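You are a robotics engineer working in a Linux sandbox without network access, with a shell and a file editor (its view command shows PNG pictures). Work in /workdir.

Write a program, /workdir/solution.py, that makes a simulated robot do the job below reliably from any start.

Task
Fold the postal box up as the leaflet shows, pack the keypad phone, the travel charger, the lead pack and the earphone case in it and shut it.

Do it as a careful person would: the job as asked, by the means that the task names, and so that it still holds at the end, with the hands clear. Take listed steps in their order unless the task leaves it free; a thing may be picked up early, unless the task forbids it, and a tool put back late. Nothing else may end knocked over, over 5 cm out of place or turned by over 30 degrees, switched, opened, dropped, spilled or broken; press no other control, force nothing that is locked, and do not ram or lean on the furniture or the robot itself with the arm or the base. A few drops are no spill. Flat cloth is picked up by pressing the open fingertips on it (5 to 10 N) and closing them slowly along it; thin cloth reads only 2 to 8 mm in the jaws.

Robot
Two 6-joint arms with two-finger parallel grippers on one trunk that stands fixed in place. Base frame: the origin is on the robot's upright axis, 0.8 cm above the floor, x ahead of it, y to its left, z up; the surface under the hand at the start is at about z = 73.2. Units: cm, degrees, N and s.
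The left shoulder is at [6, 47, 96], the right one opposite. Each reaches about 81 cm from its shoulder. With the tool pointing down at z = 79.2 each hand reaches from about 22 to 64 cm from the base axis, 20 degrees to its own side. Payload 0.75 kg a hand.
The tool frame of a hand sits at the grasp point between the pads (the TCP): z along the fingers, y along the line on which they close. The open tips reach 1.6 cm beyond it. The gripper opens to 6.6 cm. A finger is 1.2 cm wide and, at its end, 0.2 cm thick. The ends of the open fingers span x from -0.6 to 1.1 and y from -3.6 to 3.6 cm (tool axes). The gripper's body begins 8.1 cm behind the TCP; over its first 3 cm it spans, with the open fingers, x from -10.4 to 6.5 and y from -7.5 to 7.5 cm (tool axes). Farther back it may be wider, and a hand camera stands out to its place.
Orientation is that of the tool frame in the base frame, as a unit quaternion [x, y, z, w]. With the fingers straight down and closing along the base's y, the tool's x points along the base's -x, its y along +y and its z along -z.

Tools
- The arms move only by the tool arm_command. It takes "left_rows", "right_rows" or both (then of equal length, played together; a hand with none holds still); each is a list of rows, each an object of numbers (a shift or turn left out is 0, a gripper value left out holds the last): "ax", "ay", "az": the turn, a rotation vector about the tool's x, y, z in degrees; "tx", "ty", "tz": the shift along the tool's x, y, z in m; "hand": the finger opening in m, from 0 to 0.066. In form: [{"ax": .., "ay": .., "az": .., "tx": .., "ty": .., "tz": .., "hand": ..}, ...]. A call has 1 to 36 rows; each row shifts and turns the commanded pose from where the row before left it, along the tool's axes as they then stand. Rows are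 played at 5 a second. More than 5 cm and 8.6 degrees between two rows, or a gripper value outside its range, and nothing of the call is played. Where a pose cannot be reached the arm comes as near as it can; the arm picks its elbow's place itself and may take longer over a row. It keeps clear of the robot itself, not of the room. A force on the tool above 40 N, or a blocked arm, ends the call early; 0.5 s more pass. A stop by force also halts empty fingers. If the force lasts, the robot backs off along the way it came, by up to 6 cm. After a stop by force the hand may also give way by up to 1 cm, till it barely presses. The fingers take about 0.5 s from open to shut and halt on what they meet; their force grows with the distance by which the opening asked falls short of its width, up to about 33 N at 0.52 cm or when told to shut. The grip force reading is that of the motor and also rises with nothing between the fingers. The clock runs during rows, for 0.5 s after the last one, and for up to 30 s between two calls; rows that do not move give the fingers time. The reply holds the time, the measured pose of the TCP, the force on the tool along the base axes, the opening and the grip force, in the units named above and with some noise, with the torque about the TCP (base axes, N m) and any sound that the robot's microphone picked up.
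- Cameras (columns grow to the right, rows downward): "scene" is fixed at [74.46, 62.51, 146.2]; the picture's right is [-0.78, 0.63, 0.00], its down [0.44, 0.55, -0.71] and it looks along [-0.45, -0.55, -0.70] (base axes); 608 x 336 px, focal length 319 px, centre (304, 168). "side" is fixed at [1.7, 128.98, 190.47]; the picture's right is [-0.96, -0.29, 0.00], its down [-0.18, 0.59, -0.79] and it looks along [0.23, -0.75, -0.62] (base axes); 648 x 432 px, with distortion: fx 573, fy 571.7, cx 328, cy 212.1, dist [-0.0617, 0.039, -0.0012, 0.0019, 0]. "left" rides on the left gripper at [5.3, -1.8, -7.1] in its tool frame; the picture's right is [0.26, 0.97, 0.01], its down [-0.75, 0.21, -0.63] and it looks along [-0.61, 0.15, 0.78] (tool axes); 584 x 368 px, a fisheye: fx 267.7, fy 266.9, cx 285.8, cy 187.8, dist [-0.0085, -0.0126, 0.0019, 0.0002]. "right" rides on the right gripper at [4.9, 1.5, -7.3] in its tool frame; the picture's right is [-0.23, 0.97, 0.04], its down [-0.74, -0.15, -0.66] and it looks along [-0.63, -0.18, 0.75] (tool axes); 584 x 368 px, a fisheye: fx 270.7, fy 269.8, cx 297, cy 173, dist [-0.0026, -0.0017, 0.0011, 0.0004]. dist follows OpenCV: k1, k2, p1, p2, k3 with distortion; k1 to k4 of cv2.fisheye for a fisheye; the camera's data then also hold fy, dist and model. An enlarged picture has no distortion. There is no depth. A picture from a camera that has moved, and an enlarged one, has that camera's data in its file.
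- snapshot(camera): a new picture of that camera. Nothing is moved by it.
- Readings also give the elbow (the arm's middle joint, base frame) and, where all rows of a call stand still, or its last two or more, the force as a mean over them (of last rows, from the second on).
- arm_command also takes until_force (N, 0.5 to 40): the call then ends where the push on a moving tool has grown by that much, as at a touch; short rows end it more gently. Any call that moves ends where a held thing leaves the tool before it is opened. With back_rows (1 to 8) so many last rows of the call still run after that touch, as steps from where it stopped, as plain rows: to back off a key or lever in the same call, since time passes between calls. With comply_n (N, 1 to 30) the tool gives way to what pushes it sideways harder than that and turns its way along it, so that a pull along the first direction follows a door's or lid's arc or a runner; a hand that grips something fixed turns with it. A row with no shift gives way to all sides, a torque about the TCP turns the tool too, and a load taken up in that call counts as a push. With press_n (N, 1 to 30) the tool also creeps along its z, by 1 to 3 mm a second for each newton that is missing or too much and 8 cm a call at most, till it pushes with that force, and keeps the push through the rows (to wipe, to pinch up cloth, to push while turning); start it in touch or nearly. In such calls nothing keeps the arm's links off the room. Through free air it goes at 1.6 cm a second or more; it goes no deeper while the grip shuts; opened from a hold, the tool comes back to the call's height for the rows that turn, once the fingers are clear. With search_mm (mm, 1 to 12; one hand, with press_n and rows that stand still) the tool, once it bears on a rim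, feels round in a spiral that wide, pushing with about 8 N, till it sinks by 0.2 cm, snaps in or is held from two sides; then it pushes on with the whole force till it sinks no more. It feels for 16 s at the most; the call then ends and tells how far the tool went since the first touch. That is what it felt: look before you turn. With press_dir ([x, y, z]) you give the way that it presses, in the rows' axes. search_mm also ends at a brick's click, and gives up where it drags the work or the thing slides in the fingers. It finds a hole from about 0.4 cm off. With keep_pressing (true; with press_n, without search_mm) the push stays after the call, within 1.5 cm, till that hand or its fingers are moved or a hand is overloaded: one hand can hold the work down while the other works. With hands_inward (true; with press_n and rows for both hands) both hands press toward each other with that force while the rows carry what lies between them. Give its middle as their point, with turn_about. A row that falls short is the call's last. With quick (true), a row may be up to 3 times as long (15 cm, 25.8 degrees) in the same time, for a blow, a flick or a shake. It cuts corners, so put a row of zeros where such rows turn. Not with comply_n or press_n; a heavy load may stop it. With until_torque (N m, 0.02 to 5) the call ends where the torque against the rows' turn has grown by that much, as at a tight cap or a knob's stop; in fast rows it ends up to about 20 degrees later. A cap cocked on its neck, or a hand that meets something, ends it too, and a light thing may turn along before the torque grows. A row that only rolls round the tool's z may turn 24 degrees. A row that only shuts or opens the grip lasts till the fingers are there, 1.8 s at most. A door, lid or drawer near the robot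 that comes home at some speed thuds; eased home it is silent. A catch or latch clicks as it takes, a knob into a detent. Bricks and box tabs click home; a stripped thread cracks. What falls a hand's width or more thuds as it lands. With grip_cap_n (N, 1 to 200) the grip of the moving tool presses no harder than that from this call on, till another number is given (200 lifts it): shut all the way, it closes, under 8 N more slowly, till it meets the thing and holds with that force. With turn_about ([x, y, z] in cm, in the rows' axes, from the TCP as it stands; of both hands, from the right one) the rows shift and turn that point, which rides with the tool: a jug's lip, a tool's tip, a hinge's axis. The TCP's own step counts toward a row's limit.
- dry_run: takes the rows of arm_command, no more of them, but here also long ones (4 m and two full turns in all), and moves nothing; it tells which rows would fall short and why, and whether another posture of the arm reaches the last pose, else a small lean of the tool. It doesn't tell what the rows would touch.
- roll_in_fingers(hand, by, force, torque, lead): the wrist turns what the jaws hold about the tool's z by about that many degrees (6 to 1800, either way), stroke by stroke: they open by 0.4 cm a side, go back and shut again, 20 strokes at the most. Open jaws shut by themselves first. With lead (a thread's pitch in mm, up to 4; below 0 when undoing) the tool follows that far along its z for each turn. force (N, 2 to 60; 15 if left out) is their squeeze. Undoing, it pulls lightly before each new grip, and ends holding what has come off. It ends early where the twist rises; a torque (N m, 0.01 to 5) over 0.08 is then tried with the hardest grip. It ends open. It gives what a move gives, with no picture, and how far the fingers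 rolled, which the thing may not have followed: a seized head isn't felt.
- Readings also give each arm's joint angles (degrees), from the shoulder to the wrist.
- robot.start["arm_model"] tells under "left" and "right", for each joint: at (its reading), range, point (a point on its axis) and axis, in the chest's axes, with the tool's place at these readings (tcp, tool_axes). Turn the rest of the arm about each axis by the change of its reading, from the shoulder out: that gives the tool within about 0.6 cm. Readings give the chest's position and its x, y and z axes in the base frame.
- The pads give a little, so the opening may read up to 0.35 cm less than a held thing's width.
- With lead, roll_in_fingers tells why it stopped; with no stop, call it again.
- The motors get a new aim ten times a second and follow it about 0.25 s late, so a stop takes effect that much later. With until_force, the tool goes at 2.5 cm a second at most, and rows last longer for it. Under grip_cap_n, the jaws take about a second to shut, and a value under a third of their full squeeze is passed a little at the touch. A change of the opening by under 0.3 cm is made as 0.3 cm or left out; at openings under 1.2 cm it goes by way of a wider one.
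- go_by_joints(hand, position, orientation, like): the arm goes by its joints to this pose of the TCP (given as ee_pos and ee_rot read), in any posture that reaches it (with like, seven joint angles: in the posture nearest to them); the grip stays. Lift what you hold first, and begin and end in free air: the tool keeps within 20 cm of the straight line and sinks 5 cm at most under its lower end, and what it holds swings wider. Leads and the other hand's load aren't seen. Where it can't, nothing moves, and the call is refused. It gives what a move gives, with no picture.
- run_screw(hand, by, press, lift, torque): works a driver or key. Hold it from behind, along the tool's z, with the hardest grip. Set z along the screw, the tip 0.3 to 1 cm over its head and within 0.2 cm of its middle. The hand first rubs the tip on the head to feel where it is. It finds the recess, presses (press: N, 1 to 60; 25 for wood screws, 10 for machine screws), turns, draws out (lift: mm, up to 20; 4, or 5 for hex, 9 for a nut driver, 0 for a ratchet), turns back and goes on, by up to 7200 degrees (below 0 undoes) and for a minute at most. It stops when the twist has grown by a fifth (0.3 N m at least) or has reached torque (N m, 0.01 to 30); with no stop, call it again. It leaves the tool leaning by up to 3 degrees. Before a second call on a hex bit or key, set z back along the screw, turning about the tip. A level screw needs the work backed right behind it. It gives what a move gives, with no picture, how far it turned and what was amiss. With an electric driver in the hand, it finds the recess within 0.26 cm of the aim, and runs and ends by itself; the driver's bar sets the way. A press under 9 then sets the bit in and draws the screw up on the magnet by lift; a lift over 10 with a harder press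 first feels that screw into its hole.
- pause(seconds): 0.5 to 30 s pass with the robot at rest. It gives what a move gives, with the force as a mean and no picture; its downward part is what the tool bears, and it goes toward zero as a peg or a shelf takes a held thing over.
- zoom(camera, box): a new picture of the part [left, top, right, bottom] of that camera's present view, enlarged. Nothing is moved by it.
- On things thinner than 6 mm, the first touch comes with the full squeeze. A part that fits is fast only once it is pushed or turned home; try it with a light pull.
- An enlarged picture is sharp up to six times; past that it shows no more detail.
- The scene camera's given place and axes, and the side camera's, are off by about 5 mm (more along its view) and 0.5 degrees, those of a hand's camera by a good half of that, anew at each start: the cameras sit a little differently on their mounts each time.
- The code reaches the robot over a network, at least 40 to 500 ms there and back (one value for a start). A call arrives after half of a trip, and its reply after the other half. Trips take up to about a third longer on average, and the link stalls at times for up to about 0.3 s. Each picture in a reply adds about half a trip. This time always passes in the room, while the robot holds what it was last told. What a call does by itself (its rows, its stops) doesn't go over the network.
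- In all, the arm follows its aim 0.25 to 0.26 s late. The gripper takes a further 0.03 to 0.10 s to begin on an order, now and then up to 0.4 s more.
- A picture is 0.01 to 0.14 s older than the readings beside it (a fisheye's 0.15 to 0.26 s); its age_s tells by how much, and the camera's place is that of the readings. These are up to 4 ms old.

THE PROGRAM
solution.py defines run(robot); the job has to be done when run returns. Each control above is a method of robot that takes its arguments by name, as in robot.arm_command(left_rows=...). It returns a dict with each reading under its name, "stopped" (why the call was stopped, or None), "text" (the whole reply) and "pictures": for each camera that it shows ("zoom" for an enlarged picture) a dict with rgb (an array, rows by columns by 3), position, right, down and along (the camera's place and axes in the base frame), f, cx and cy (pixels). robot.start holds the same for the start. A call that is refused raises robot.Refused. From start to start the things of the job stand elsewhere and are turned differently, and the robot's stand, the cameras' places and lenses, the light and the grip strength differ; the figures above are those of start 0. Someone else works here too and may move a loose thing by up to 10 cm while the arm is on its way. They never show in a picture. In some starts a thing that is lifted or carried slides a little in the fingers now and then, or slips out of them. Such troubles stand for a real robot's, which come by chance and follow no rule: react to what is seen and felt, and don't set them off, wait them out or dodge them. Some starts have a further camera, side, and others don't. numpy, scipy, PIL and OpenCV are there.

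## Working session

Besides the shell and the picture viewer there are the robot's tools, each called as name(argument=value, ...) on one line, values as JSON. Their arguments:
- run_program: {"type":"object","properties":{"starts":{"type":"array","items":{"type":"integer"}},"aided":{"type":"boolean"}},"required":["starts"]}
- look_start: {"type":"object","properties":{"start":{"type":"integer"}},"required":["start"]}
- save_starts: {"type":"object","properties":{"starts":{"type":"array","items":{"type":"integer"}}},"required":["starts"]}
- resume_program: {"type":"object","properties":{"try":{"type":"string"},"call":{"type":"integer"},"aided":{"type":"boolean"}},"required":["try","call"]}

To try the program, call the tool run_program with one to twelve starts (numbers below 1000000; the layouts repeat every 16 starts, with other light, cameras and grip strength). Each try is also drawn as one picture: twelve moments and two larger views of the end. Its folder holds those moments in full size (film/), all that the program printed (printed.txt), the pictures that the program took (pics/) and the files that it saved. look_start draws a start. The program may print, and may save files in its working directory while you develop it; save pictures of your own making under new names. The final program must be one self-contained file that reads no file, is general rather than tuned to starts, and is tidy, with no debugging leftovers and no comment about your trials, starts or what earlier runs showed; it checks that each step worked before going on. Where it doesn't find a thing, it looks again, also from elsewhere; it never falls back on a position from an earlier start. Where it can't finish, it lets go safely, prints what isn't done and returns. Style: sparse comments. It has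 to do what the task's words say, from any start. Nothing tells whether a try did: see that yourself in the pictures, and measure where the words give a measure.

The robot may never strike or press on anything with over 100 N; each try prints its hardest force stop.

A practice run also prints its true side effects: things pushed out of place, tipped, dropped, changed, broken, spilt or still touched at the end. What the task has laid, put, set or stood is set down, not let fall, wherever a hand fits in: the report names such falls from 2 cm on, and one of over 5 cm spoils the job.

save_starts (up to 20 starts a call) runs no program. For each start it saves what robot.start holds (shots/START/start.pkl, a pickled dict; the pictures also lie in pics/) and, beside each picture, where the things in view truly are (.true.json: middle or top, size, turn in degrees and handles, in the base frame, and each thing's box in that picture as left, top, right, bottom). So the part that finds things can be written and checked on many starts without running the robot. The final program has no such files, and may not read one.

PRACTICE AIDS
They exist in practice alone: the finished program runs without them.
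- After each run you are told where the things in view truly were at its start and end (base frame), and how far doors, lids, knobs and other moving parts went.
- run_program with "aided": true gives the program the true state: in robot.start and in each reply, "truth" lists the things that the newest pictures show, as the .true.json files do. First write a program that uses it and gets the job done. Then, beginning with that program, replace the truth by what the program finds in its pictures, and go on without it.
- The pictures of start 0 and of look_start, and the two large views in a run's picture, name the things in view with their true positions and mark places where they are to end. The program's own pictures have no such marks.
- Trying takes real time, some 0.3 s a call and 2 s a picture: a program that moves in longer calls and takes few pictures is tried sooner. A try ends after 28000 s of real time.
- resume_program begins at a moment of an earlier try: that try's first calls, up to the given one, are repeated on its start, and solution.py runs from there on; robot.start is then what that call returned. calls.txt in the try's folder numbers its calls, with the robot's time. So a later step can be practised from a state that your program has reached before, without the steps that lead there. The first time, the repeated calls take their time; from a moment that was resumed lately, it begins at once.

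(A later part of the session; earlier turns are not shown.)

run_program(starts=[22,17,28,19,24,31,36,21], aided=true)

```text
start 22: the program ran to its end; ended at 163 s after 76 calls; force stops 0; side effects: post box is still touched; picture: runs/072_start22/film.png
truly, at the start (base frame, cm): postal box middle [42.6, 4.8, 75.0], turned -170.0 degrees; keypad phone middle [28.9, 32.0, 75.7], turned 128.0 degrees; postal box inside top [42.6, 4.6, 75.1], turned -170.0 degrees; travel charger middle [50.0, 32.9, 75.8], turned 174.0 degrees; lead pack middle [46.4, -41.3, 75.8], turned -123.0 degrees; earphone case middle [38.7, -36.0, 75.8], turned -59.0 degrees; postal box right back ear middle [31.0, -8.4, 75.0], turned to 0.0 degrees (shut 90.0, open 0.0); postal box right front ear middle [27.2, 13.6, 75.0], turned to -0.0 degrees (shut 90.0, open 0.0); postal box wall top middle [40.2, 18.5, 75.0], turned to -0.0 degrees (shut 90.0, open 0.0); postal box right lid wing middle [33.9, -19.1, 75.0], turned to 0.0 degrees (shut 90.0, open 0.0); postal box inner wall middle [39.7, 21.2, 75.0], turned to -0.0 degrees (shut 90.0, open 0.0); postal box front wall middle [40.7, 15.7, 75.0], turned to -0.0 degrees (shut 90.0, open 0.0); postal box right side middle [29.1, 2.5, 75.0], turned to 0.0 degrees (shut 90.0, open 0.0); postal box back wall middle [44.4, -6.2, 75.0], turned to -0.0 degrees (shut 90.0, open 0.0); postal box lid middle [46.2, -16.6, 75.0], turned to 0.0 degrees (shut 90.0, open 0.0); postal box left front ear middle [54.1, 18.2, 75.0], turned to -0.0 degrees (shut 90.0, open 0.0)
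truly, at the end (base frame, cm): postal box middle [42.5, 4.8, 75.0], turned -170.0 degrees; keypad phone middle [25.0, 25.5, 75.7], turned 128.0 degrees; postal box inside top [42.6, 4.7, 75.1], turned -170.0 degrees; travel charger middle [50.0, 32.9, 75.8], turned 174.0 degrees; lead pack middle [46.4, -41.3, 75.8], turned -123.0 degrees; earphone case middle [38.7, -36.0, 75.8], turned -59.0 degrees; postal box right side middle [29.1, 2.5, 75.0], turned to 0.0 degrees (shut 90.0, open 0.0); postal box front wall middle [40.6, 15.8, 75.0], turned to 0.0 degrees (shut 90.0, open 0.0); postal box left side middle [56.0, 7.2, 75.0], turned to 0.0 degrees (shut 90.0, open 0.0); postal box right back ear middle [31.0, -8.4, 75.0], turned to 0.0 degrees (shut 90.0, open 0.0); postal box wall top middle [40.2, 18.6, 75.0], turned to -0.0 degrees (shut 90.0, open 0.0); postal box back wall middle [44.4, -6.1, 75.0], turned to 0.0 degrees (shut 90.0, open 0.0); postal box left front ear middle [54.0, 18.2, 75.0], turned to 0.0 degrees (shut 90.0, open 0.0); postal box inner wall middle [39.7, 21.3, 75.0], turned to -0.0 degrees (shut 90.0, open 0.0); postal box right front ear middle [27.2, 13.6, 75.0], turned to 0.0 degrees (shut 90.0, open 0.0); postal box left back ear middle [57.8, -3.8, 75.0], turned to 0.0 degrees (shut 90.0, open 0.0)
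truly, parts that move: postal box right back ear turns from 90 (shut) to 0 (open) degrees: 0 at the start, 0 to 0 on the way, 0 at the end; postal box right front ear turns from 90 (shut) to 0 (open) degrees: -0 at the start, -0 to -0 on the way, 0 at the end; postal box wall top turns from 90 (shut) to 0 (open) degrees: -0 at the start, -0 to -0 on the way, -0 at the end; postal box right lid wing turns from 90 (shut) to 0 (open) degrees: 0 at the start, 0 to 0 on the way, 0 at the end; postal box inner wall turns from 90 (shut) to 0 (open) degrees: -0 at the start, -0 to -0 on the way, -0 at the end; postal box front wall turns from 90 (shut) to 0 (open) degrees: -0 at the start, -0 to -0 on the way, 0 at the end; postal box right side turns from 90 (shut) to 0 (open) degrees: 0 at the start, 0 to 0 on the way, 0 at the end; postal box back wall turns from 90 (shut) to 0 (open) degrees: -0 at the start, -0 to -0 on the way, 0 at the end
Traceback (most recent call last):
  File "solution.py", line 1942, in measure
    ok=super().measure(sights,loose);A=s.tangles(s.robot.truth.values());T=s.tplace();E=s.box.angles
  File "solution.py", line 1282, in measure
    names = {name for group in loose for name in group.names}
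                               ^^^^^
TypeError: 'NoneType' object is not iterable

start 17: the program ran to its end; ended at 166 s after 102 calls; force stops 0; side effects: post box is still touched; picture: runs/072_start17/film.png
truly, at the start (base frame, cm): postal box middle [44.1, -1.0, 75.1], turned -172.0 degrees; keypad phone middle [52.5, -42.3, 75.7], turned -91.0 degrees; postal box inside top [44.2, -1.2, 75.2], turned -172.0 degrees; travel charger middle [38.2, 28.1, 76.0], turned 116.0 degrees; lead pack middle [28.1, 26.5, 75.9], turned -83.0 degrees; earphone case middle [67.6, -35.5, 75.9], turned -66.0 degrees; postal box right back ear middle [32.2, -13.8, 75.1], turned to 0.0 degrees (shut 90.0, open 0.0); postal box right lid wing middle [34.6, -24.5, 75.1], turned to 0.0 degrees (shut 90.0, open 0.0); postal box right front ear middle [29.2, 8.3, 75.1], turned to -0.0 degrees (shut 90.0, open 0.0); postal box right side middle [30.7, -2.8, 75.1], turned to 0.0 degrees (shut 90.0, open 0.0); postal box back wall middle [45.6, -12.0, 75.1], turned to -0.0 degrees (shut 90.0, open 0.0); postal box lid middle [47.1, -22.5, 75.1], turned to 0.0 degrees (shut 90.0, open 0.0); postal box front wall middle [42.7, 10.0, 75.1], turned to -0.0 degrees (shut 90.0, open 0.0); postal box wall top middle [42.3, 12.8, 75.1], turned to -0.0 degrees (shut 90.0, open 0.0); postal box inner wall middle [41.9, 15.5, 75.1], turned to -0.0 degrees (shut 90.0, open 0.0); postal box lid flap middle [48.4, -32.6, 75.1], turned to 0.0 degrees (shut 90.0, open 0.0)
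truly, at the end (base frame, cm): postal box middle [44.1, -0.9, 75.1], turned -172.0 degrees; keypad phone middle [52.5, -42.3, 75.7], turned -91.0 degrees; postal box inside top [44.1, -1.1, 75.2], turned -172.0 degrees; travel charger middle [38.2, 28.1, 76.0], turned 116.0 degrees; lead pack middle [28.1, 26.5, 75.9], turned -83.0 degrees; earphone case middle [67.6, -35.5, 75.9], turned -66.0 degrees; postal box right side middle [30.6, -2.8, 75.1], turned to 0.0 degrees (shut 90.0, open 0.0); postal box front wall middle [42.6, 10.1, 75.1], turned to 0.0 degrees (shut 90.0, open 0.0); postal box left side middle [57.6, 0.9, 75.1], turned to 0.0 degrees (shut 90.0, open 0.0); postal box wall top middle [42.3, 12.9, 75.1], turned to 0.0 degrees (shut 90.0, open 0.0); postal box right back ear middle [32.1, -13.7, 75.1], turned to 0.0 degrees (shut 90.0, open 0.0); postal box left front ear middle [56.1, 12.0, 75.1], turned to 0.0 degrees (shut 90.0, open 0.0); postal box back wall middle [45.6, -12.0, 75.1], turned to 0.0 degrees (shut 90.0, open 0.0); postal box inner wall middle [41.9, 15.6, 75.1], turned to -0.0 degrees (shut 90.0, open 0.0); postal box right front ear middle [29.1, 8.4, 75.1], turned to 0.0 degrees (shut 90.0, open 0.0); postal box left back ear middle [59.1, -10.1, 75.1], turned to 0.0 degrees (shut 90.0, open 0.0)
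truly, parts that move: postal box right back ear turns from 90 (shut) to 0 (open) degrees: 0 at the start, 0 to 0 on the way, 0 at the end; postal box right lid wing turns from 90 (shut) to 0 (open) degrees: 0 at the start, 0 to 0 on the way, 0 at the end; postal box right front ear turns from 90 (shut) to 0 (open) degrees: -0 at the start, -0 to -0 on the way, 0 at the end; postal box right side turns from 90 (shut) to 0 (open) degrees: 0 at the start, 0 to 0 on the way, 0 at the end; postal box back wall turns from 90 (shut) to 0 (open) degrees: -0 at the start, -0 to -0 on the way, 0 at the end; postal box lid turns from 90 (shut) to 0 (open) degrees: 0 at the start, 0 to 0 on the way, 0 at the end; postal box front wall turns from 90 (shut) to 0 (open) degrees: -0 at the start, -0 to -0 on the way, 0 at the end; postal box wall top turns from 90 (shut) to 0 (open) degrees: -0 at the start, -0 to -0 on the way, 0 at the end
Traceback (most recent call last):
  File "solution.py", line 1942, in measure
    ok=super().measure(sights,loose);A=s.tangles(s.robot.truth.values());T=s.tplace();E=s.box.angles
  File "solution.py", line 1282, in measure
    names = {name for group in loose for name in group.names}
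                               ^^^^^
TypeError: 'NoneType' object is not iterable

start 28: the program ran to its end; ended at 245 s after 129 calls; force stops 0; side effects: post box is still touched; post box lid is still touched; picture: runs/072_start28/film.png
truly, at the start (base frame, cm): postal box middle [42.2, -2.1, 73.6], turned -176.0 degrees; keypad phone middle [43.6, 25.2, 74.2], turned 86.0 degrees; postal box inside top [42.2, -2.2, 73.7], turned -176.0 degrees; travel charger middle [47.7, -45.6, 74.5], turned 55.0 degrees; lead pack middle [63.3, 21.8, 74.5], turned -115.0 degrees; earphone case middle [59.1, -34.2, 74.4], turned -70.0 degrees; postal box back wall middle [42.9, -13.2, 73.6], turned to -0.0 degrees (shut 90.0, open 0.0); postal box lid middle [43.5, -23.7, 73.6], turned to 0.0 degrees (shut 90.0, open 0.0); postal box right back ear middle [29.3, -13.9, 73.6], turned to 0.0 degrees (shut 90.0, open 0.0); postal box right lid wing middle [31.0, -24.8, 73.6], turned to 0.0 degrees (shut 90.0, open 0.0); postal box right front ear middle [27.9, 8.3, 73.6], turned to -0.0 degrees (shut 90.0, open 0.0); postal box wall top middle [41.3, 11.8, 73.6], turned to -0.0 degrees (shut 90.0, open 0.0); postal box inner wall middle [41.2, 14.6, 73.6], turned to -0.0 degrees (shut 90.0, open 0.0); postal box front wall middle [41.5, 9.1, 73.6], turned to -0.0 degrees (shut 90.0, open 0.0); postal box lid flap middle [44.2, -33.9, 73.6], turned to 0.0 degrees (shut 90.0, open 0.0); postal box right side middle [28.6, -2.9, 73.6], turned to 0.0 degrees (shut 90.0, open 0.0)
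truly, at the end (base frame, cm): postal box middle [42.2, -2.1, 73.6], turned -176.0 degrees; keypad phone middle [42.1, 36.8, 74.2], turned 86.0 degrees; postal box inside top [42.2, -2.2, 73.7], turned -176.0 degrees; travel charger middle [47.7, -45.6, 74.5], turned 55.0 degrees; lead pack middle [63.3, 21.8, 74.5], turned -115.0 degrees; earphone case middle [60.6, -38.1, 74.4], turned -71.0 degrees; postal box lid middle [43.5, -23.7, 73.6], turned to 0.0 degrees (shut 90.0, open 0.0); postal box front wall middle [41.5, 9.1, 73.6], turned to 0.0 degrees (shut 90.0, open 0.0); postal box back wall middle [42.9, -13.2, 73.6], turned to -0.0 degrees (shut 90.0, open 0.0); postal box lid flap middle [44.2, -33.9, 73.6], turned to 0.0 degrees (shut 90.0, open 0.0); postal box wall top middle [41.3, 11.8, 73.6], turned to 0.0 degrees (shut 90.0, open 0.0); postal box left lid wing middle [56.1, -23.3, 73.6], turned to 0.0 degrees (shut 90.0, open 0.0); postal box right lid wing middle [31.0, -24.8, 73.6], turned to 0.0 degrees (shut 90.0, open 0.0); postal box right side middle [28.6, -2.9, 73.6], turned to -0.0 degrees (shut 90.0, open 0.0); postal box inner wall middle [41.2, 14.6, 73.6], turned to 0.0 degrees (shut 90.0, open 0.0); postal box left side middle [55.8, -1.2, 73.6], turned to 0.0 degrees (shut 90.0, open 0.0)
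truly, parts that move: postal box back wall turns from 90 (shut) to 0 (open) degrees: -0 at the start, -0 to -0 on the way, -0 at the end; postal box lid turns from 90 (shut) to 0 (open) degrees: 0 at the start, 0 to 0 on the way, 0 at the end; postal box right back ear turns from 90 (shut) to 0 (open) degrees: 0 at the start, 0 to 0 on the way, 0 at the end; postal box right lid wing turns from 90 (shut) to 0 (open) degrees: 0 at the start, 0 to 0 on the way, 0 at the end; postal box right front ear turns from 90 (shut) to 0 (open) degrees: -0 at the start, -0 to -0 on the way, -0 at the end; postal box wall top turns from 90 (shut) to 0 (open) degrees: -0 at the start, -0 to -0 on the way, 0 at the end; postal box inner wall turns from 90 (shut) to 0 (open) degrees: -0 at the start, -0 to -0 on the way, 0 at the end; postal box front wall turns from 90 (shut) to 0 (open) degrees: -0 at the start, -0 to -0 on the way, 0 at the end
Traceback (most recent call last):
  File "solution.py", line 1942, in measure
    ok=super().measure(sights,loose);A=s.tangles(s.robot.truth.values());T=s.tplace();E=s.box.angles
  File "solution.py", line 1282, in measure
    names = {name for group in loose for name in group.names}
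                               ^^^^^
TypeError: 'NoneType' object is not iterable

start 19: the program ran to its end; ended at 189 s after 91 calls; force stops 0; side effects: post box is still touched; picture: runs/072_start19/film.png
truly, at the start (base frame, cm): postal box middle [38.6, 10.2, 75.1], turned -179.0 degrees; keypad phone middle [59.1, 43.2, 75.8], turned -23.0 degrees; postal box inside top [38.6, 10.1, 75.2], turned -179.0 degrees; travel charger middle [59.5, -24.5, 76.0], turned -156.0 degrees; lead pack middle [44.7, 36.4, 75.9], turned 133.0 degrees; earphone case middle [61.3, -39.0, 75.9], turned 76.0 degrees; postal box inner wall middle [38.4, 26.9, 75.1], turned to -0.0 degrees (shut 90.0, open 0.0); postal box wall top middle [38.5, 24.1, 75.1], turned to -0.0 degrees (shut 90.0, open 0.0); postal box front wall middle [38.5, 21.4, 75.1], turned to -0.0 degrees (shut 90.0, open 0.0); postal box right front ear middle [24.9, 21.3, 75.1], turned to -0.0 degrees (shut 90.0, open 0.0); postal box left front ear middle [52.1, 21.6, 75.1], turned to -0.0 degrees (shut 90.0, open 0.0); postal box lid middle [38.9, -11.5, 75.1], turned to 0.0 degrees (shut 90.0, open 0.0); postal box right lid wing middle [26.3, -12.0, 75.1], turned to 0.0 degrees (shut 90.0, open 0.0); postal box back wall middle [38.8, -0.9, 75.1], turned to -0.0 degrees (shut 90.0, open 0.0); postal box right side middle [25.0, 10.1, 75.1], turned to 0.0 degrees (shut 90.0, open 0.0); postal box right back ear middle [25.2, -1.0, 75.1], turned to 0.0 degrees (shut 90.0, open 0.0)
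truly, at the end (base frame, cm): postal box middle [38.5, 10.1, 75.1], turned -179.0 degrees; keypad phone middle [59.1, 43.2, 75.8], turned -23.0 degrees; postal box inside top [38.5, 9.9, 75.2], turned -179.0 degrees; travel charger middle [59.5, -24.5, 76.0], turned -156.0 degrees; lead pack middle [44.7, 36.4, 75.9], turned 133.0 degrees; earphone case middle [61.3, -39.0, 75.9], turned 76.0 degrees; postal box left front ear middle [52.0, 21.5, 75.1], turned to 0.0 degrees (shut 90.0, open 0.0); postal box front wall middle [38.4, 21.2, 75.1], turned to 0.0 degrees (shut 90.0, open 0.0); postal box left side middle [52.1, 10.3, 75.1], turned to 0.0 degrees (shut 90.0, open 0.0); postal box right side middle [24.9, 9.9, 75.1], turned to 0.0 degrees (shut 90.0, open 0.0); postal box back wall middle [38.7, -1.0, 75.1], turned to 0.0 degrees (shut 90.0, open 0.0); postal box wall top middle [38.4, 24.0, 75.1], turned to -0.0 degrees (shut 90.0, open 0.0); postal box right front ear middle [24.8, 21.2, 75.1], turned to 0.0 degrees (shut 90.0, open 0.0); postal box inner wall middle [38.3, 26.7, 75.1], turned to -0.0 degrees (shut 90.0, open 0.0); postal box right back ear middle [25.1, -1.1, 75.1], turned to 0.0 degrees (shut 90.0, open 0.0); postal box left back ear middle [52.3, -0.8, 75.1], turned to 0.0 degrees (shut 90.0, open 0.0)
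truly, parts that move: postal box inner wall turns from 90 (shut) to 0 (open) degrees: -0 at the start, -0 to -0 on the way, -0 at the end; postal box wall top turns from 90 (shut) to 0 (open) degrees: -0 at the start, -0 to -0 on the way, -0 at the end; postal box front wall turns from 90 (shut) to 0 (open) degrees: -0 at the start, -0 to -0 on the way, 0 at the end; postal box right front ear turns from 90 (shut) to 0 (open) degrees: -0 at the start, -0 to -0 on the way, 0 at the end; postal box left front ear turns from 90 (shut) to 0 (open) degrees: -0 at the start, -0 to -0 on the way, 0 at the end; postal box lid turns from 90 (shut) to 0 (open) degrees: 0 at the start, 0 to 0 on the way, 0 at the end; postal box right lid wing turns from 90 (shut) to 0 (open) degrees: 0 at the start, 0 to 0 on the way, 0 at the end; postal box back wall turns from 90 (shut) to 0 (open) degrees: -0 at the start, -0 to -0 on the way, 0 at the end
Traceback (most recent call last):
  File "solution.py", line 1942, in measure
    ok=super().measure(sights,loose);A=s.tangles(s.robot.truth.values());T=s.tplace();E=s.box.angles
  File "solution.py", line 1282, in measure
    names = {name for group in loose for name in group.names}
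                               ^^^^^
TypeError: 'NoneType' object is not iterable

start 24: the program ran to its end; ended at 173 s after 84 calls; force stops 0; side effects: post box is still touched; post box lid is still touched; picture: runs/072_start24/film.png
truly, at the start (base frame, cm): postal box middle [45.3, -1.3, 74.0], turned 169.0 degrees; keypad phone middle [45.3, 33.3, 74.7], turned -114.0 degrees; postal box inside top [45.3, -1.5, 74.1], turned 169.0 degrees; travel charger middle [44.3, -48.1, 75.0], turned 9.0 degrees; lead pack middle [31.8, -44.2, 74.9], turned -13.0 degrees; earphone case middle [62.4, 26.5, 74.9], turned 24.0 degrees; postal box right lid wing middle [28.8, -20.5, 74.0], turned to 0.0 degrees (shut 90.0, open 0.0); postal box right back ear middle [29.9, -9.6, 74.0], turned to 0.0 degrees (shut 90.0, open 0.0); postal box lid middle [41.2, -22.6, 74.0], turned to 0.0 degrees (shut 90.0, open 0.0); postal box back wall middle [43.2, -12.2, 74.0], turned to -0.0 degrees (shut 90.0, open 0.0); postal box right side middle [31.9, 1.3, 74.0], turned to 0.0 degrees (shut 90.0, open 0.0); postal box right front ear middle [34.1, 12.3, 74.0], turned to -0.0 degrees (shut 90.0, open 0.0); postal box lid flap middle [39.3, -32.6, 74.0], turned to 0.0 degrees (shut 90.0, open 0.0); postal box front wall middle [47.4, 9.6, 74.0], turned to -0.0 degrees (shut 90.0, open 0.0); postal box wall top middle [48.0, 12.4, 74.0], turned to -0.0 degrees (shut 90.0, open 0.0); postal box left lid wing middle [53.5, -25.3, 74.0], turned to 0.0 degrees (shut 90.0, open 0.0)
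truly, at the end (base frame, cm): postal box middle [45.3, -1.3, 74.0], turned 169.0 degrees; keypad phone middle [45.3, 33.3, 74.7], turned -114.0 degrees; postal box inside top [45.3, -1.5, 74.1], turned 169.0 degrees; travel charger middle [44.3, -48.1, 75.0], turned 9.0 degrees; lead pack middle [31.8, -44.2, 74.9], turned -13.0 degrees; earphone case middle [62.4, 26.5, 74.9], turned 24.0 degrees; postal box lid middle [41.2, -22.6, 74.0], turned to 0.0 degrees (shut 90.0, open 0.0); postal box front wall middle [47.4, 9.6, 74.0], turned to 0.0 degrees (shut 90.0, open 0.0); postal box right side middle [31.9, 1.3, 74.0], turned to -0.0 degrees (shut 90.0, open 0.0); postal box lid flap middle [39.2, -32.6, 74.0], turned to 0.0 degrees (shut 90.0, open 0.0); postal box back wall middle [43.2, -12.2, 74.0], turned to -0.0 degrees (shut 90.0, open 0.0); postal box wall top middle [48.0, 12.4, 74.0], turned to 0.0 degrees (shut 90.0, open 0.0); postal box right front ear middle [34.1, 12.3, 74.0], turned to 0.0 degrees (shut 90.0, open 0.0); postal box right lid wing middle [28.7, -20.5, 74.0], turned to 0.0 degrees (shut 90.0, open 0.0); postal box left lid wing middle [53.5, -25.3, 74.0], turned to 0.0 degrees (shut 90.0, open 0.0); postal box inner wall middle [48.5, 15.1, 74.0], turned to 0.0 degrees (shut 90.0, open 0.0)
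truly, parts that move: postal box right lid wing turns from 90 (shut) to 0 (open) degrees: 0 at the start, 0 to 0 on the way, 0 at the end; postal box right back ear turns from 90 (shut) to 0 (open) degrees: 0 at the start, 0 to 0 on the way, 0 at the end; postal box lid turns from 90 (shut) to 0 (open) degrees: 0 at the start, 0 to 0 on the way, 0 at the end; postal box back wall turns from 90 (shut) to 0 (open) degrees: -0 at the start, -0 to -0 on the way, -0 at the end; postal box right side turns from 90 (shut) to 0 (open) degrees: 0 at the start, 0 to 0 on the way, -0 at the end; postal box right front ear turns from 90 (shut) to 0 (open) degrees: -0 at the start, -0 to -0 on the way, 0 at the end; postal box lid flap turns from 90 (shut) to 0 (open) degrees: 0 at the start, 0 to 0 on the way, 0 at the end; postal box front wall turns from 90 (shut) to 0 (open) degrees: -0 at the start, -0 to -0 on the way, 0 at the end
Traceback (most recent call last):
  File "solution.py", line 1942, in measure
    ok=super().measure(sights,loose);A=s.tangles(s.robot.truth.values());T=s.tplace();E=s.box.angles
  File "solution.py", line 1282, in measure
    names = {name for group in loose for name in group.names}
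                               ^^^^^
TypeError: 'NoneType' object is not iterable

start 31: the program ran to its end; ended at 154 s after 83 calls; force stops 0; side effects: post box is still touched; post box lid is still touched; picture: runs/072_start31/film.png
truly, at the start (base frame, cm): postal box middle [41.8, 1.7, 73.6], turned -175.0 degrees; keypad phone middle [50.8, -39.0, 74.3], turned 10.0 degrees; postal box inside top [41.8, 1.6, 73.8], turned -175.0 degrees; travel charger middle [63.0, -38.6, 74.5], turned -13.0 degrees; lead pack middle [32.0, 31.6, 74.4], turned 36.0 degrees; earphone case middle [43.0, 35.3, 74.5], turned 10.0 degrees; postal box right front ear middle [27.2, 11.8, 73.6], turned to -0.0 degrees (shut 90.0, open 0.0); postal box front wall middle [40.8, 12.8, 73.6], turned to -0.0 degrees (shut 90.0, open 0.0); postal box wall top middle [40.6, 15.6, 73.6], turned to -0.0 degrees (shut 90.0, open 0.0); postal box inner wall middle [40.3, 18.3, 73.6], turned to -0.0 degrees (shut 90.0, open 0.0); postal box right side middle [28.2, 0.6, 73.6], turned to 0.0 degrees (shut 90.0, open 0.0); postal box right back ear middle [29.2, -10.5, 73.6], turned to 0.0 degrees (shut 90.0, open 0.0); postal box right lid wing middle [31.1, -21.3, 73.6], turned to 0.0 degrees (shut 90.0, open 0.0); postal box back wall middle [42.7, -9.3, 73.6], turned to -0.0 degrees (shut 90.0, open 0.0); postal box lid middle [43.7, -19.9, 73.6], turned to 0.0 degrees (shut 90.0, open 0.0); postal box left front ear middle [54.3, 14.1, 73.6], turned to -0.0 degrees (shut 90.0, open 0.0)
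truly, at the end (base frame, cm): postal box middle [41.8, 1.7, 73.6], turned -175.0 degrees; keypad phone middle [50.8, -39.0, 74.3], turned 10.0 degrees; postal box inside top [41.8, 1.6, 73.8], turned -175.0 degrees; travel charger middle [63.0, -38.6, 74.5], turned -13.0 degrees; lead pack middle [32.0, 31.6, 74.4], turned 36.0 degrees; earphone case middle [43.0, 35.3, 74.5], turned 10.0 degrees; postal box lid middle [43.7, -19.9, 73.6], turned to 0.0 degrees (shut 90.0, open 0.0); postal box front wall middle [40.8, 12.8, 73.6], turned to 0.0 degrees (shut 90.0, open 0.0); postal box lid flap middle [44.6, -30.0, 73.6], turned to 0.0 degrees (shut 90.0, open 0.0); postal box wall top middle [40.6, 15.6, 73.6], turned to -0.0 degrees (shut 90.0, open 0.0); postal box back wall middle [42.8, -9.3, 73.6], turned to -0.0 degrees (shut 90.0, open 0.0); postal box right lid wing middle [31.2, -21.3, 73.6], turned to 0.0 degrees (shut 90.0, open 0.0); postal box inner wall middle [40.3, 18.3, 73.6], turned to -0.0 degrees (shut 90.0, open 0.0); postal box right side middle [28.2, 0.6, 73.6], turned to 0.0 degrees (shut 90.0, open 0.0); postal box left lid wing middle [56.3, -19.1, 73.6], turned to 0.0 degrees (shut 90.0, open 0.0); postal box left side middle [55.3, 2.9, 73.6], turned to -0.0 degrees (shut 90.0, open 0.0)
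truly, parts that move: postal box right front ear turns from 90 (shut) to 0 (open) degrees: -0 at the start, -0 to -0 on the way, -0 at the end; postal box front wall turns from 90 (shut) to 0 (open) degrees: -0 at the start, -0 to -0 on the way, 0 at the end; postal box wall top turns from 90 (shut) to 0 (open) degrees: -0 at the start, -0 to -0 on the way, -0 at the end; postal box inner wall turns from 90 (shut) to 0 (open) degrees: -0 at the start, -0 to -0 on the way, -0 at the end; postal box right side turns from 90 (shut) to 0 (open) degrees: 0 at the start, 0 to 0 on the way, 0 at the end; postal box right back ear turns from 90 (shut) to 0 (open) degrees: 0 at the start, 0 to 0 on the way, 0 at the end; postal box right lid wing turns from 90 (shut) to 0 (open) degrees: 0 at the start, 0 to 0 on the way, 0 at the end; postal box back wall turns from 90 (shut) to 0 (open) degrees: -0 at the start, -0 to -0 on the way, -0 at the end
Traceback (most recent call last):
  File "solution.py", line 1942, in measure
    ok=super().measure(sights,loose);A=s.tangles(s.robot.truth.values());T=s.tplace();E=s.box.angles
  File "solution.py", line 1282, in measure
    names = {name for group in loose for name in group.names}
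                               ^^^^^
TypeError: 'NoneType' object is not iterable

start 36: the program ran to its end; ended at 162 s after 77 calls; force stops 0; side effects: post box is still touched; picture: runs/072_start36/film.png
truly, at the start (base frame, cm): postal box middle [31.4, -5.3, 74.6], turned 155.0 degrees; keypad phone middle [34.4, 35.5, 75.2], turned 55.0 degrees; postal box inside top [31.3, -5.4, 74.7], turned 155.0 degrees; travel charger middle [45.7, -45.8, 75.5], turned 134.0 degrees; lead pack middle [48.8, -36.0, 75.5], turned 154.0 degrees; earphone case middle [48.8, 23.0, 75.5], turned -8.0 degrees; postal box wall top middle [37.2, 7.4, 74.6], turned to -0.0 degrees (shut 90.0, open 0.0); postal box front wall middle [36.1, 4.8, 74.6], turned to -0.0 degrees (shut 90.0, open 0.0); postal box inner wall middle [38.4, 9.8, 74.6], turned to -0.0 degrees (shut 90.0, open 0.0); postal box right front ear middle [23.8, 10.7, 74.6], turned to -0.0 degrees (shut 90.0, open 0.0); postal box left lid wing middle [33.5, -30.6, 74.6], turned to 0.0 degrees (shut 90.0, open 0.0); postal box right side middle [19.0, 0.5, 74.6], turned to 0.0 degrees (shut 90.0, open 0.0); postal box left front ear middle [48.5, -0.8, 74.6], turned to -0.0 degrees (shut 90.0, open 0.0); postal box left back ear middle [39.0, -21.0, 74.6], turned to 0.0 degrees (shut 90.0, open 0.0); postal box left side middle [43.7, -11.0, 74.6], turned to 0.0 degrees (shut 90.0, open 0.0); postal box back wall middle [26.7, -15.3, 74.6], turned to -0.0 degrees (shut 90.0, open 0.0)
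truly, at the end (base frame, cm): postal box middle [31.4, -5.2, 74.6], turned 155.0 degrees; keypad phone middle [34.4, 35.5, 75.2], turned 55.0 degrees; postal box inside top [31.3, -5.4, 74.7], turned 155.0 degrees; travel charger middle [45.7, -45.8, 75.5], turned 134.0 degrees; lead pack middle [48.8, -36.0, 75.5], turned 154.0 degrees; earphone case middle [48.8, 23.0, 75.5], turned -8.0 degrees; postal box front wall middle [36.1, 4.8, 74.6], turned to 0.0 degrees (shut 90.0, open 0.0); postal box left side middle [43.7, -11.0, 74.6], turned to 0.0 degrees (shut 90.0, open 0.0); postal box left back ear middle [39.0, -21.0, 74.6], turned to 0.0 degrees (shut 90.0, open 0.0); postal box right side middle [19.0, 0.5, 74.6], turned to 0.0 degrees (shut 90.0, open 0.0); postal box wall top middle [37.2, 7.4, 74.6], turned to -0.0 degrees (shut 90.0, open 0.0); postal box right front ear middle [23.8, 10.7, 74.6], turned to 0.0 degrees (shut 90.0, open 0.0); postal box back wall middle [26.7, -15.3, 74.6], turned to 0.0 degrees (shut 90.0, open 0.0); postal box inner wall middle [38.4, 9.9, 74.6], turned to -0.0 degrees (shut 90.0, open 0.0); postal box right back ear middle [14.4, -9.6, 74.6], turned to 0.0 degrees (shut 90.0, open 0.0); postal box left front ear middle [48.4, -0.8, 74.6], turned to -0.0 degrees (shut 90.0, open 0.0)
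truly, parts that move: postal box wall top turns from 90 (shut) to 0 (open) degrees: -0 at the start, -0 to -0 on the way, -0 at the end; postal box front wall turns from 90 (shut) to 0 (open) degrees: -0 at the start, -0 to -0 on the way, 0 at the end; postal box inner wall turns from 90 (shut) to 0 (open) degrees: -0 at the start, -0 to -0 on the way, -0 at the end; postal box right front ear turns from 90 (shut) to 0 (open) degrees: -0 at the start, -0 to -0 on the way, 0 at the end; postal box left lid wing turns from 90 (shut) to 0 (open) degrees: 0 at the start, 0 to 0 on the way, 0 at the end; postal box right side turns from 90 (shut) to 0 (open) degrees: 0 at the start, 0 to 0 on the way, 0 at the end; postal box left front ear turns from 90 (shut) to 0 (open) degrees: -0 at the start, -0 to -0 on the way, -0 at the end; postal box left back ear turns from 90 (shut) to 0 (open) degrees: 0 at the start, 0 to 0 on the way, 0 at the end
Traceback (most recent call last):
  File "solution.py", line 1942, in measure
    ok=super().measure(sights,loose);A=s.tangles(s.robot.truth.values());T=s.tplace();E=s.box.angles
  File "solution.py", line 1282, in measure
    names = {name for group in loose for name in group.names}
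                               ^^^^^
TypeError: 'NoneType' object is not iterable

start 21: the program ran to its end; ended at 238 s after 127 calls; force stops 0; side effects: post box is still touched; picture: runs/072_start21/film.png
truly, at the start (base frame, cm): postal box middle [49.4, -2.6, 74.7], turned 180.0 degrees; keypad phone middle [35.5, 27.1, 75.3], turned 24.0 degrees; postal box inside top [49.4, -2.7, 74.8], turned 180.0 degrees; travel charger middle [37.9, -43.6, 75.6], turned -73.0 degrees; lead pack middle [49.2, 28.9, 75.6], turned 150.0 degrees; earphone case middle [64.8, -39.0, 75.6], turned -144.0 degrees; postal box right front ear middle [35.9, 8.8, 74.7], turned to -0.0 degrees (shut 90.0, open 0.0); postal box right side middle [35.8, -2.4, 74.7], turned to 0.0 degrees (shut 90.0, open 0.0); postal box front wall middle [49.5, 8.6, 74.7], turned to -0.0 degrees (shut 90.0, open 0.0); postal box wall top middle [49.6, 11.4, 74.7], turned to -0.0 degrees (shut 90.0, open 0.0); postal box inner wall middle [49.6, 14.1, 74.7], turned to -0.0 degrees (shut 90.0, open 0.0); postal box right back ear middle [35.8, -13.5, 74.7], turned to 0.0 degrees (shut 90.0, open 0.0); postal box right lid wing middle [36.7, -24.5, 74.7], turned to 0.0 degrees (shut 90.0, open 0.0); postal box back wall middle [49.4, -13.7, 74.7], turned to -0.0 degrees (shut 90.0, open 0.0); postal box lid middle [49.3, -24.3, 74.7], turned to 0.0 degrees (shut 90.0, open 0.0); postal box left front ear middle [63.1, 8.6, 74.7], turned to -0.0 degrees (shut 90.0, open 0.0)
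truly, at the end (base frame, cm): postal box middle [49.4, -2.5, 74.7], turned 179.0 degrees; keypad phone middle [35.5, 27.1, 75.3], turned 24.0 degrees; postal box inside top [49.4, -2.6, 74.8], turned 179.0 degrees; lead pack middle [49.2, 28.9, 75.6], turned 150.0 degrees; earphone case middle [64.8, -39.0, 75.6], turned -144.0 degrees; postal box front wall middle [49.5, 8.7, 74.7], turned to 0.0 degrees (shut 90.0, open 0.0); postal box right side middle [35.8, -2.3, 74.7], turned to 0.0 degrees (shut 90.0, open 0.0); postal box wall top middle [49.6, 11.5, 74.7], turned to -0.0 degrees (shut 90.0, open 0.0); postal box inner wall middle [49.6, 14.2, 74.7], turned to -0.0 degrees (shut 90.0, open 0.0); postal box right back ear middle [35.7, -13.4, 74.7], turned to 0.0 degrees (shut 90.0, open 0.0); postal box left side middle [63.1, -2.6, 74.7], turned to 0.0 degrees (shut 90.0, open 0.0); postal box right front ear middle [35.9, 8.9, 74.7], turned to 0.0 degrees (shut 90.0, open 0.0); postal box left front ear middle [63.1, 8.7, 74.7], turned to 0.0 degrees (shut 90.0, open 0.0); postal box back wall middle [49.3, -13.6, 74.7], turned to 0.0 degrees (shut 90.0, open 0.0); postal box left back ear middle [62.9, -13.7, 74.7], turned to 0.0 degrees (shut 90.0, open 0.0); postal box right lid wing middle [36.6, -24.4, 74.7], turned to 0.0 degrees (shut 90.0, open 0.0)
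truly, parts that move: postal box right front ear turns from 90 (shut) to 0 (open) degrees: -0 at the start, -0 to -0 on the way, 0 at the end; postal box right side turns from 90 (shut) to 0 (open) degrees: 0 at the start, 0 to 0 on the way, 0 at the end; postal box front wall turns from 90 (shut) to 0 (open) degrees: -0 at the start, -0 to -0 on the way, 0 at the end; postal box wall top turns from 90 (shut) to 0 (open) degrees: -0 at the start, -0 to -0 on the way, -0 at the end; postal box inner wall turns from 90 (shut) to 0 (open) degrees: -0 at the start, -0 to -0 on the way, -0 at the end; postal box right back ear turns from 90 (shut) to 0 (open) degrees: 0 at the start, 0 to 0 on the way, 0 at the end; postal box right lid wing turns from 90 (shut) to 0 (open) degrees: 0 at the start, 0 to 0 on the way, 0 at the end; postal box back wall turns from 90 (shut) to 0 (open) degrees: -0 at the start, -0 to -0 on the way, 0 at the end
Traceback (most recent call last):
  File "solution.py", line 1942, in measure
    ok=super().measure(sights,loose);A=s.tangles(s.robot.truth.values());T=s.tplace();E=s.box.angles
  File "solution.py", line 1282, in measure
    names = {name for group in loose for name in group.names}
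                               ^^^^^
TypeError: 'NoneType' object is not iterable
```

```bash
cd /workdir && ls && ls src && wc -l src/*.py && cat mk.sh && cat src/x_job.py && cat /tmp/m.py
```

```text
boxposes.json
ed.py
fake.py
fsum.py
geo.py
lg.py
lib.py
mk.sh
mont.py
old
pics
runs
shots
solution.py
src
start0
a_base.py
b_kin.py
c_box.py
c_item.py
d_arm.py
e_rig.py
f_sight.py
g_moves.py
h_plan.py
h_watch.py
h_x_survey.py
h_y_handle.py
i_fold.py
j_job.py
x_dev.py
x_job.py
  205 src/a_base.py
   53 src/b_kin.py
  122 src/c_box.py
   24 src/c_item.py
  132 src/d_arm.py
  173 src/e_rig.py
  112 src/f_sight.py
  283 src/g_moves.py
   62 src/h_plan.py
  123 src/h_watch.py
  181 src/h_x_survey.py
  109 src/h_y_handle.py
  213 src/i_fold.py
   78 src/j_job.py
   21 src/x_dev.py
   64 src/x_job.py
 1955 total
cd /workdir; cat src/[a-w]_*.py src/x_{dev,job}.py $@ > solution.py
import io, time, traceback, glob
def show(p): return ' '.join(f'{k.replace("hold_","h")}={v:.1f}' if k!='arm' else v.side for k,v in vars(p).items())
def tname(k):
    n=k.replace('postal box ','').replace('lid ','').replace('wall top','rim').replace(' wall','')
    if n.startswith('left '): n=n[5:]+'-'
    if n.startswith('right '): n=n[6:]+'+'
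    return n
class _P(pickle.Pickler):
    def persistent_id(s,o):
        if isinstance(o,type) and globals().get(o.__name__) is o and o.__module__==Rec.__module__: return o.__name__
class _U(pickle.Unpickler):
    def persistent_load(s,n): return globals()[n]
STEPS='survey raise_sides turn_in_ears roll_front_wall fold_lid_edges raise_back_wall pack shut_lid'.split()
class Dev(Job):
    verbose=1;watch=();off=np.eye(4);step='survey'
    def dump(s,name):
        r=s.robot;s.n=r.n;s.robot=None;rep=s.reply;s.reply={k:v for k,v in rep.items() if k!='pictures'}
        for c in s.stands: c.view.rgb=None
        _P(open(name+'.ck','wb')).dump(s.__dict__);s.robot=r
    def ck(s,name):
        s.dump(str(s.robot.n));print('CK',s.robot.n,name,'t=%.0f'%s.reply['clock'],flush=True)
    @classmethod
    def load(c,robot,f):
        s=c.__new__(c);s.__dict__=_U(open('/workdir/runs/'+f+'.ck','rb')).load();s.robot=robot;robot.n=s.n
        return s
    def attempt(s,work,move):
        s.ck(type(move).__name__+' '+(getattr(move,'name','') or move.item.name)+' '+str(getattr(move,'to','')));super().attempt(work,move)
    def prepare(s,move):
        p=super().prepare(move);print(' plan',show(p));return p
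    def place_for(s,move):
        T,p=super().place_for(move);print(' place',s.box.place[:2,3].round(1),heading(s.box.place).round(),'->',T[:2,3].round(1),heading(T).round(),'fault %.1f'%p.fault);return T,p
    def transfer(s,p,item,target):
        print(' transfer',s.robot.n,item.name,item.place[:2,3].round(1),'->',target[:2,3].round(1),show(p));super().transfer(p,item,target)
    def locate(s,name):
        n=s.robot.n;it=super().locate(name);t=s.robot.truth.get(name)
        if t: print('  item',s.robot.n,name,'calls',s.robot.n-n,'err',(apply(s.off,t['centre'])-it.place[:3,3])[:2].round(1),round(wrap(heading(it.place)-90-t['yaw'],180)),(it.size[1::-1]-t['size'][:2]).round(1),'box',apply(inv(s.box.place),it.place[:3,3])[:2].round(1),'tilt',t['tilt'])
        return it
    def tangles(s,T): return {tname(t['name']):t['now'] for t in T if 'now' in t and t['name'].startswith('postal')}
    def tplace(s):
        b=s.robot.truth.get('postal box');return b and [s.off@shift(*b['centre'])@turn(Z,b['yaw']),b['tilt']]
    def survey(s):
        super().survey();T=s.tplace()
        if T: s.off=s.box.place@inv(T[0]);print('survey',s.robot.n,(s.box.place-T[0])[:3,3].round(2))
    def note(s,arm,stage,more=0):
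        A=s.tangles(s.reply.get('truth',[]));e=s.box.place[:3,:3].T@(arm.pose[:3,3]-arm.goal[:3,3]);T=s.tplace()
        bb=' box %s %d %s'%((inv(s.box.place)@T[0])[:3,3].round(1),round(heading(inv(s.box.place)@T[0])),T[1]) if T else ''
        print('    .',s.robot.n,' '.join('%s %.0f/%.0f'%(k,v,A.get(k,np.nan)) for k,v in (stage.bent or {}).items()),'flap %.0f'%A.get('flap',np.nan) if s.step=='shut_lid' else '','e',e.round(1),'w',arm.opening,'m%.1f'%more,bb,'CLICK'*bool(s.heard and s.step=='roll_front_wall'))
    def look(s,loose=None):
        s.loose=loose;s.dump('look%d'%s.robot.n);super().look(loose)
    def measure(s,sights,loose):
        ok=super().measure(sights,loose);A=s.tangles(s.robot.truth.values());T=s.tplace();E=s.box.angles
        D=inv(s.box.place)@T[0] if T else np.eye(4)
        bad=[k for k in A if abs(A[k]-E[k])>4]
        print('  look',s.robot.n,s.box.place[:2,3].round(1),heading(s.box.place).round(),'d%.2f'%norm(D[:2,3]),'ag%.2f'%s.agreement(sights),'' if ok else 'UNSURE',' '.join('%s=%.0f/%.0f'%(k,E[k],A.get(k,np.nan))+'!'*(k in bad) for k in dict.fromkeys([*(n for g in loose for n in g.names),*bad])))
        return ok
    def go(s,last='shut_lid'):
        for s.step in STEPS[STEPS.index(s.step):STEPS.index(last)+1]:
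            getattr(s,s.step)();print('DONE',s.step,s.robot.n,'t=%.0f'%s.reply['clock'],' '.join('%s=%.0f'%kv for kv in s.box.angles.items() if kv[1]))
def run(robot):
    import sys
    robot=Rec(robot);so=sys.stdout;sys.stdout=open('dev.txt','w')
    try: main(robot)
    except Exception: traceback.print_exc(limit=-2,file=so);traceback.print_exc(limit=-4,file=sys.stdout)
    finally: robot.save();sys.stdout.close();sys.stdout=so
def main(robot):
    Dev(robot).go()
```

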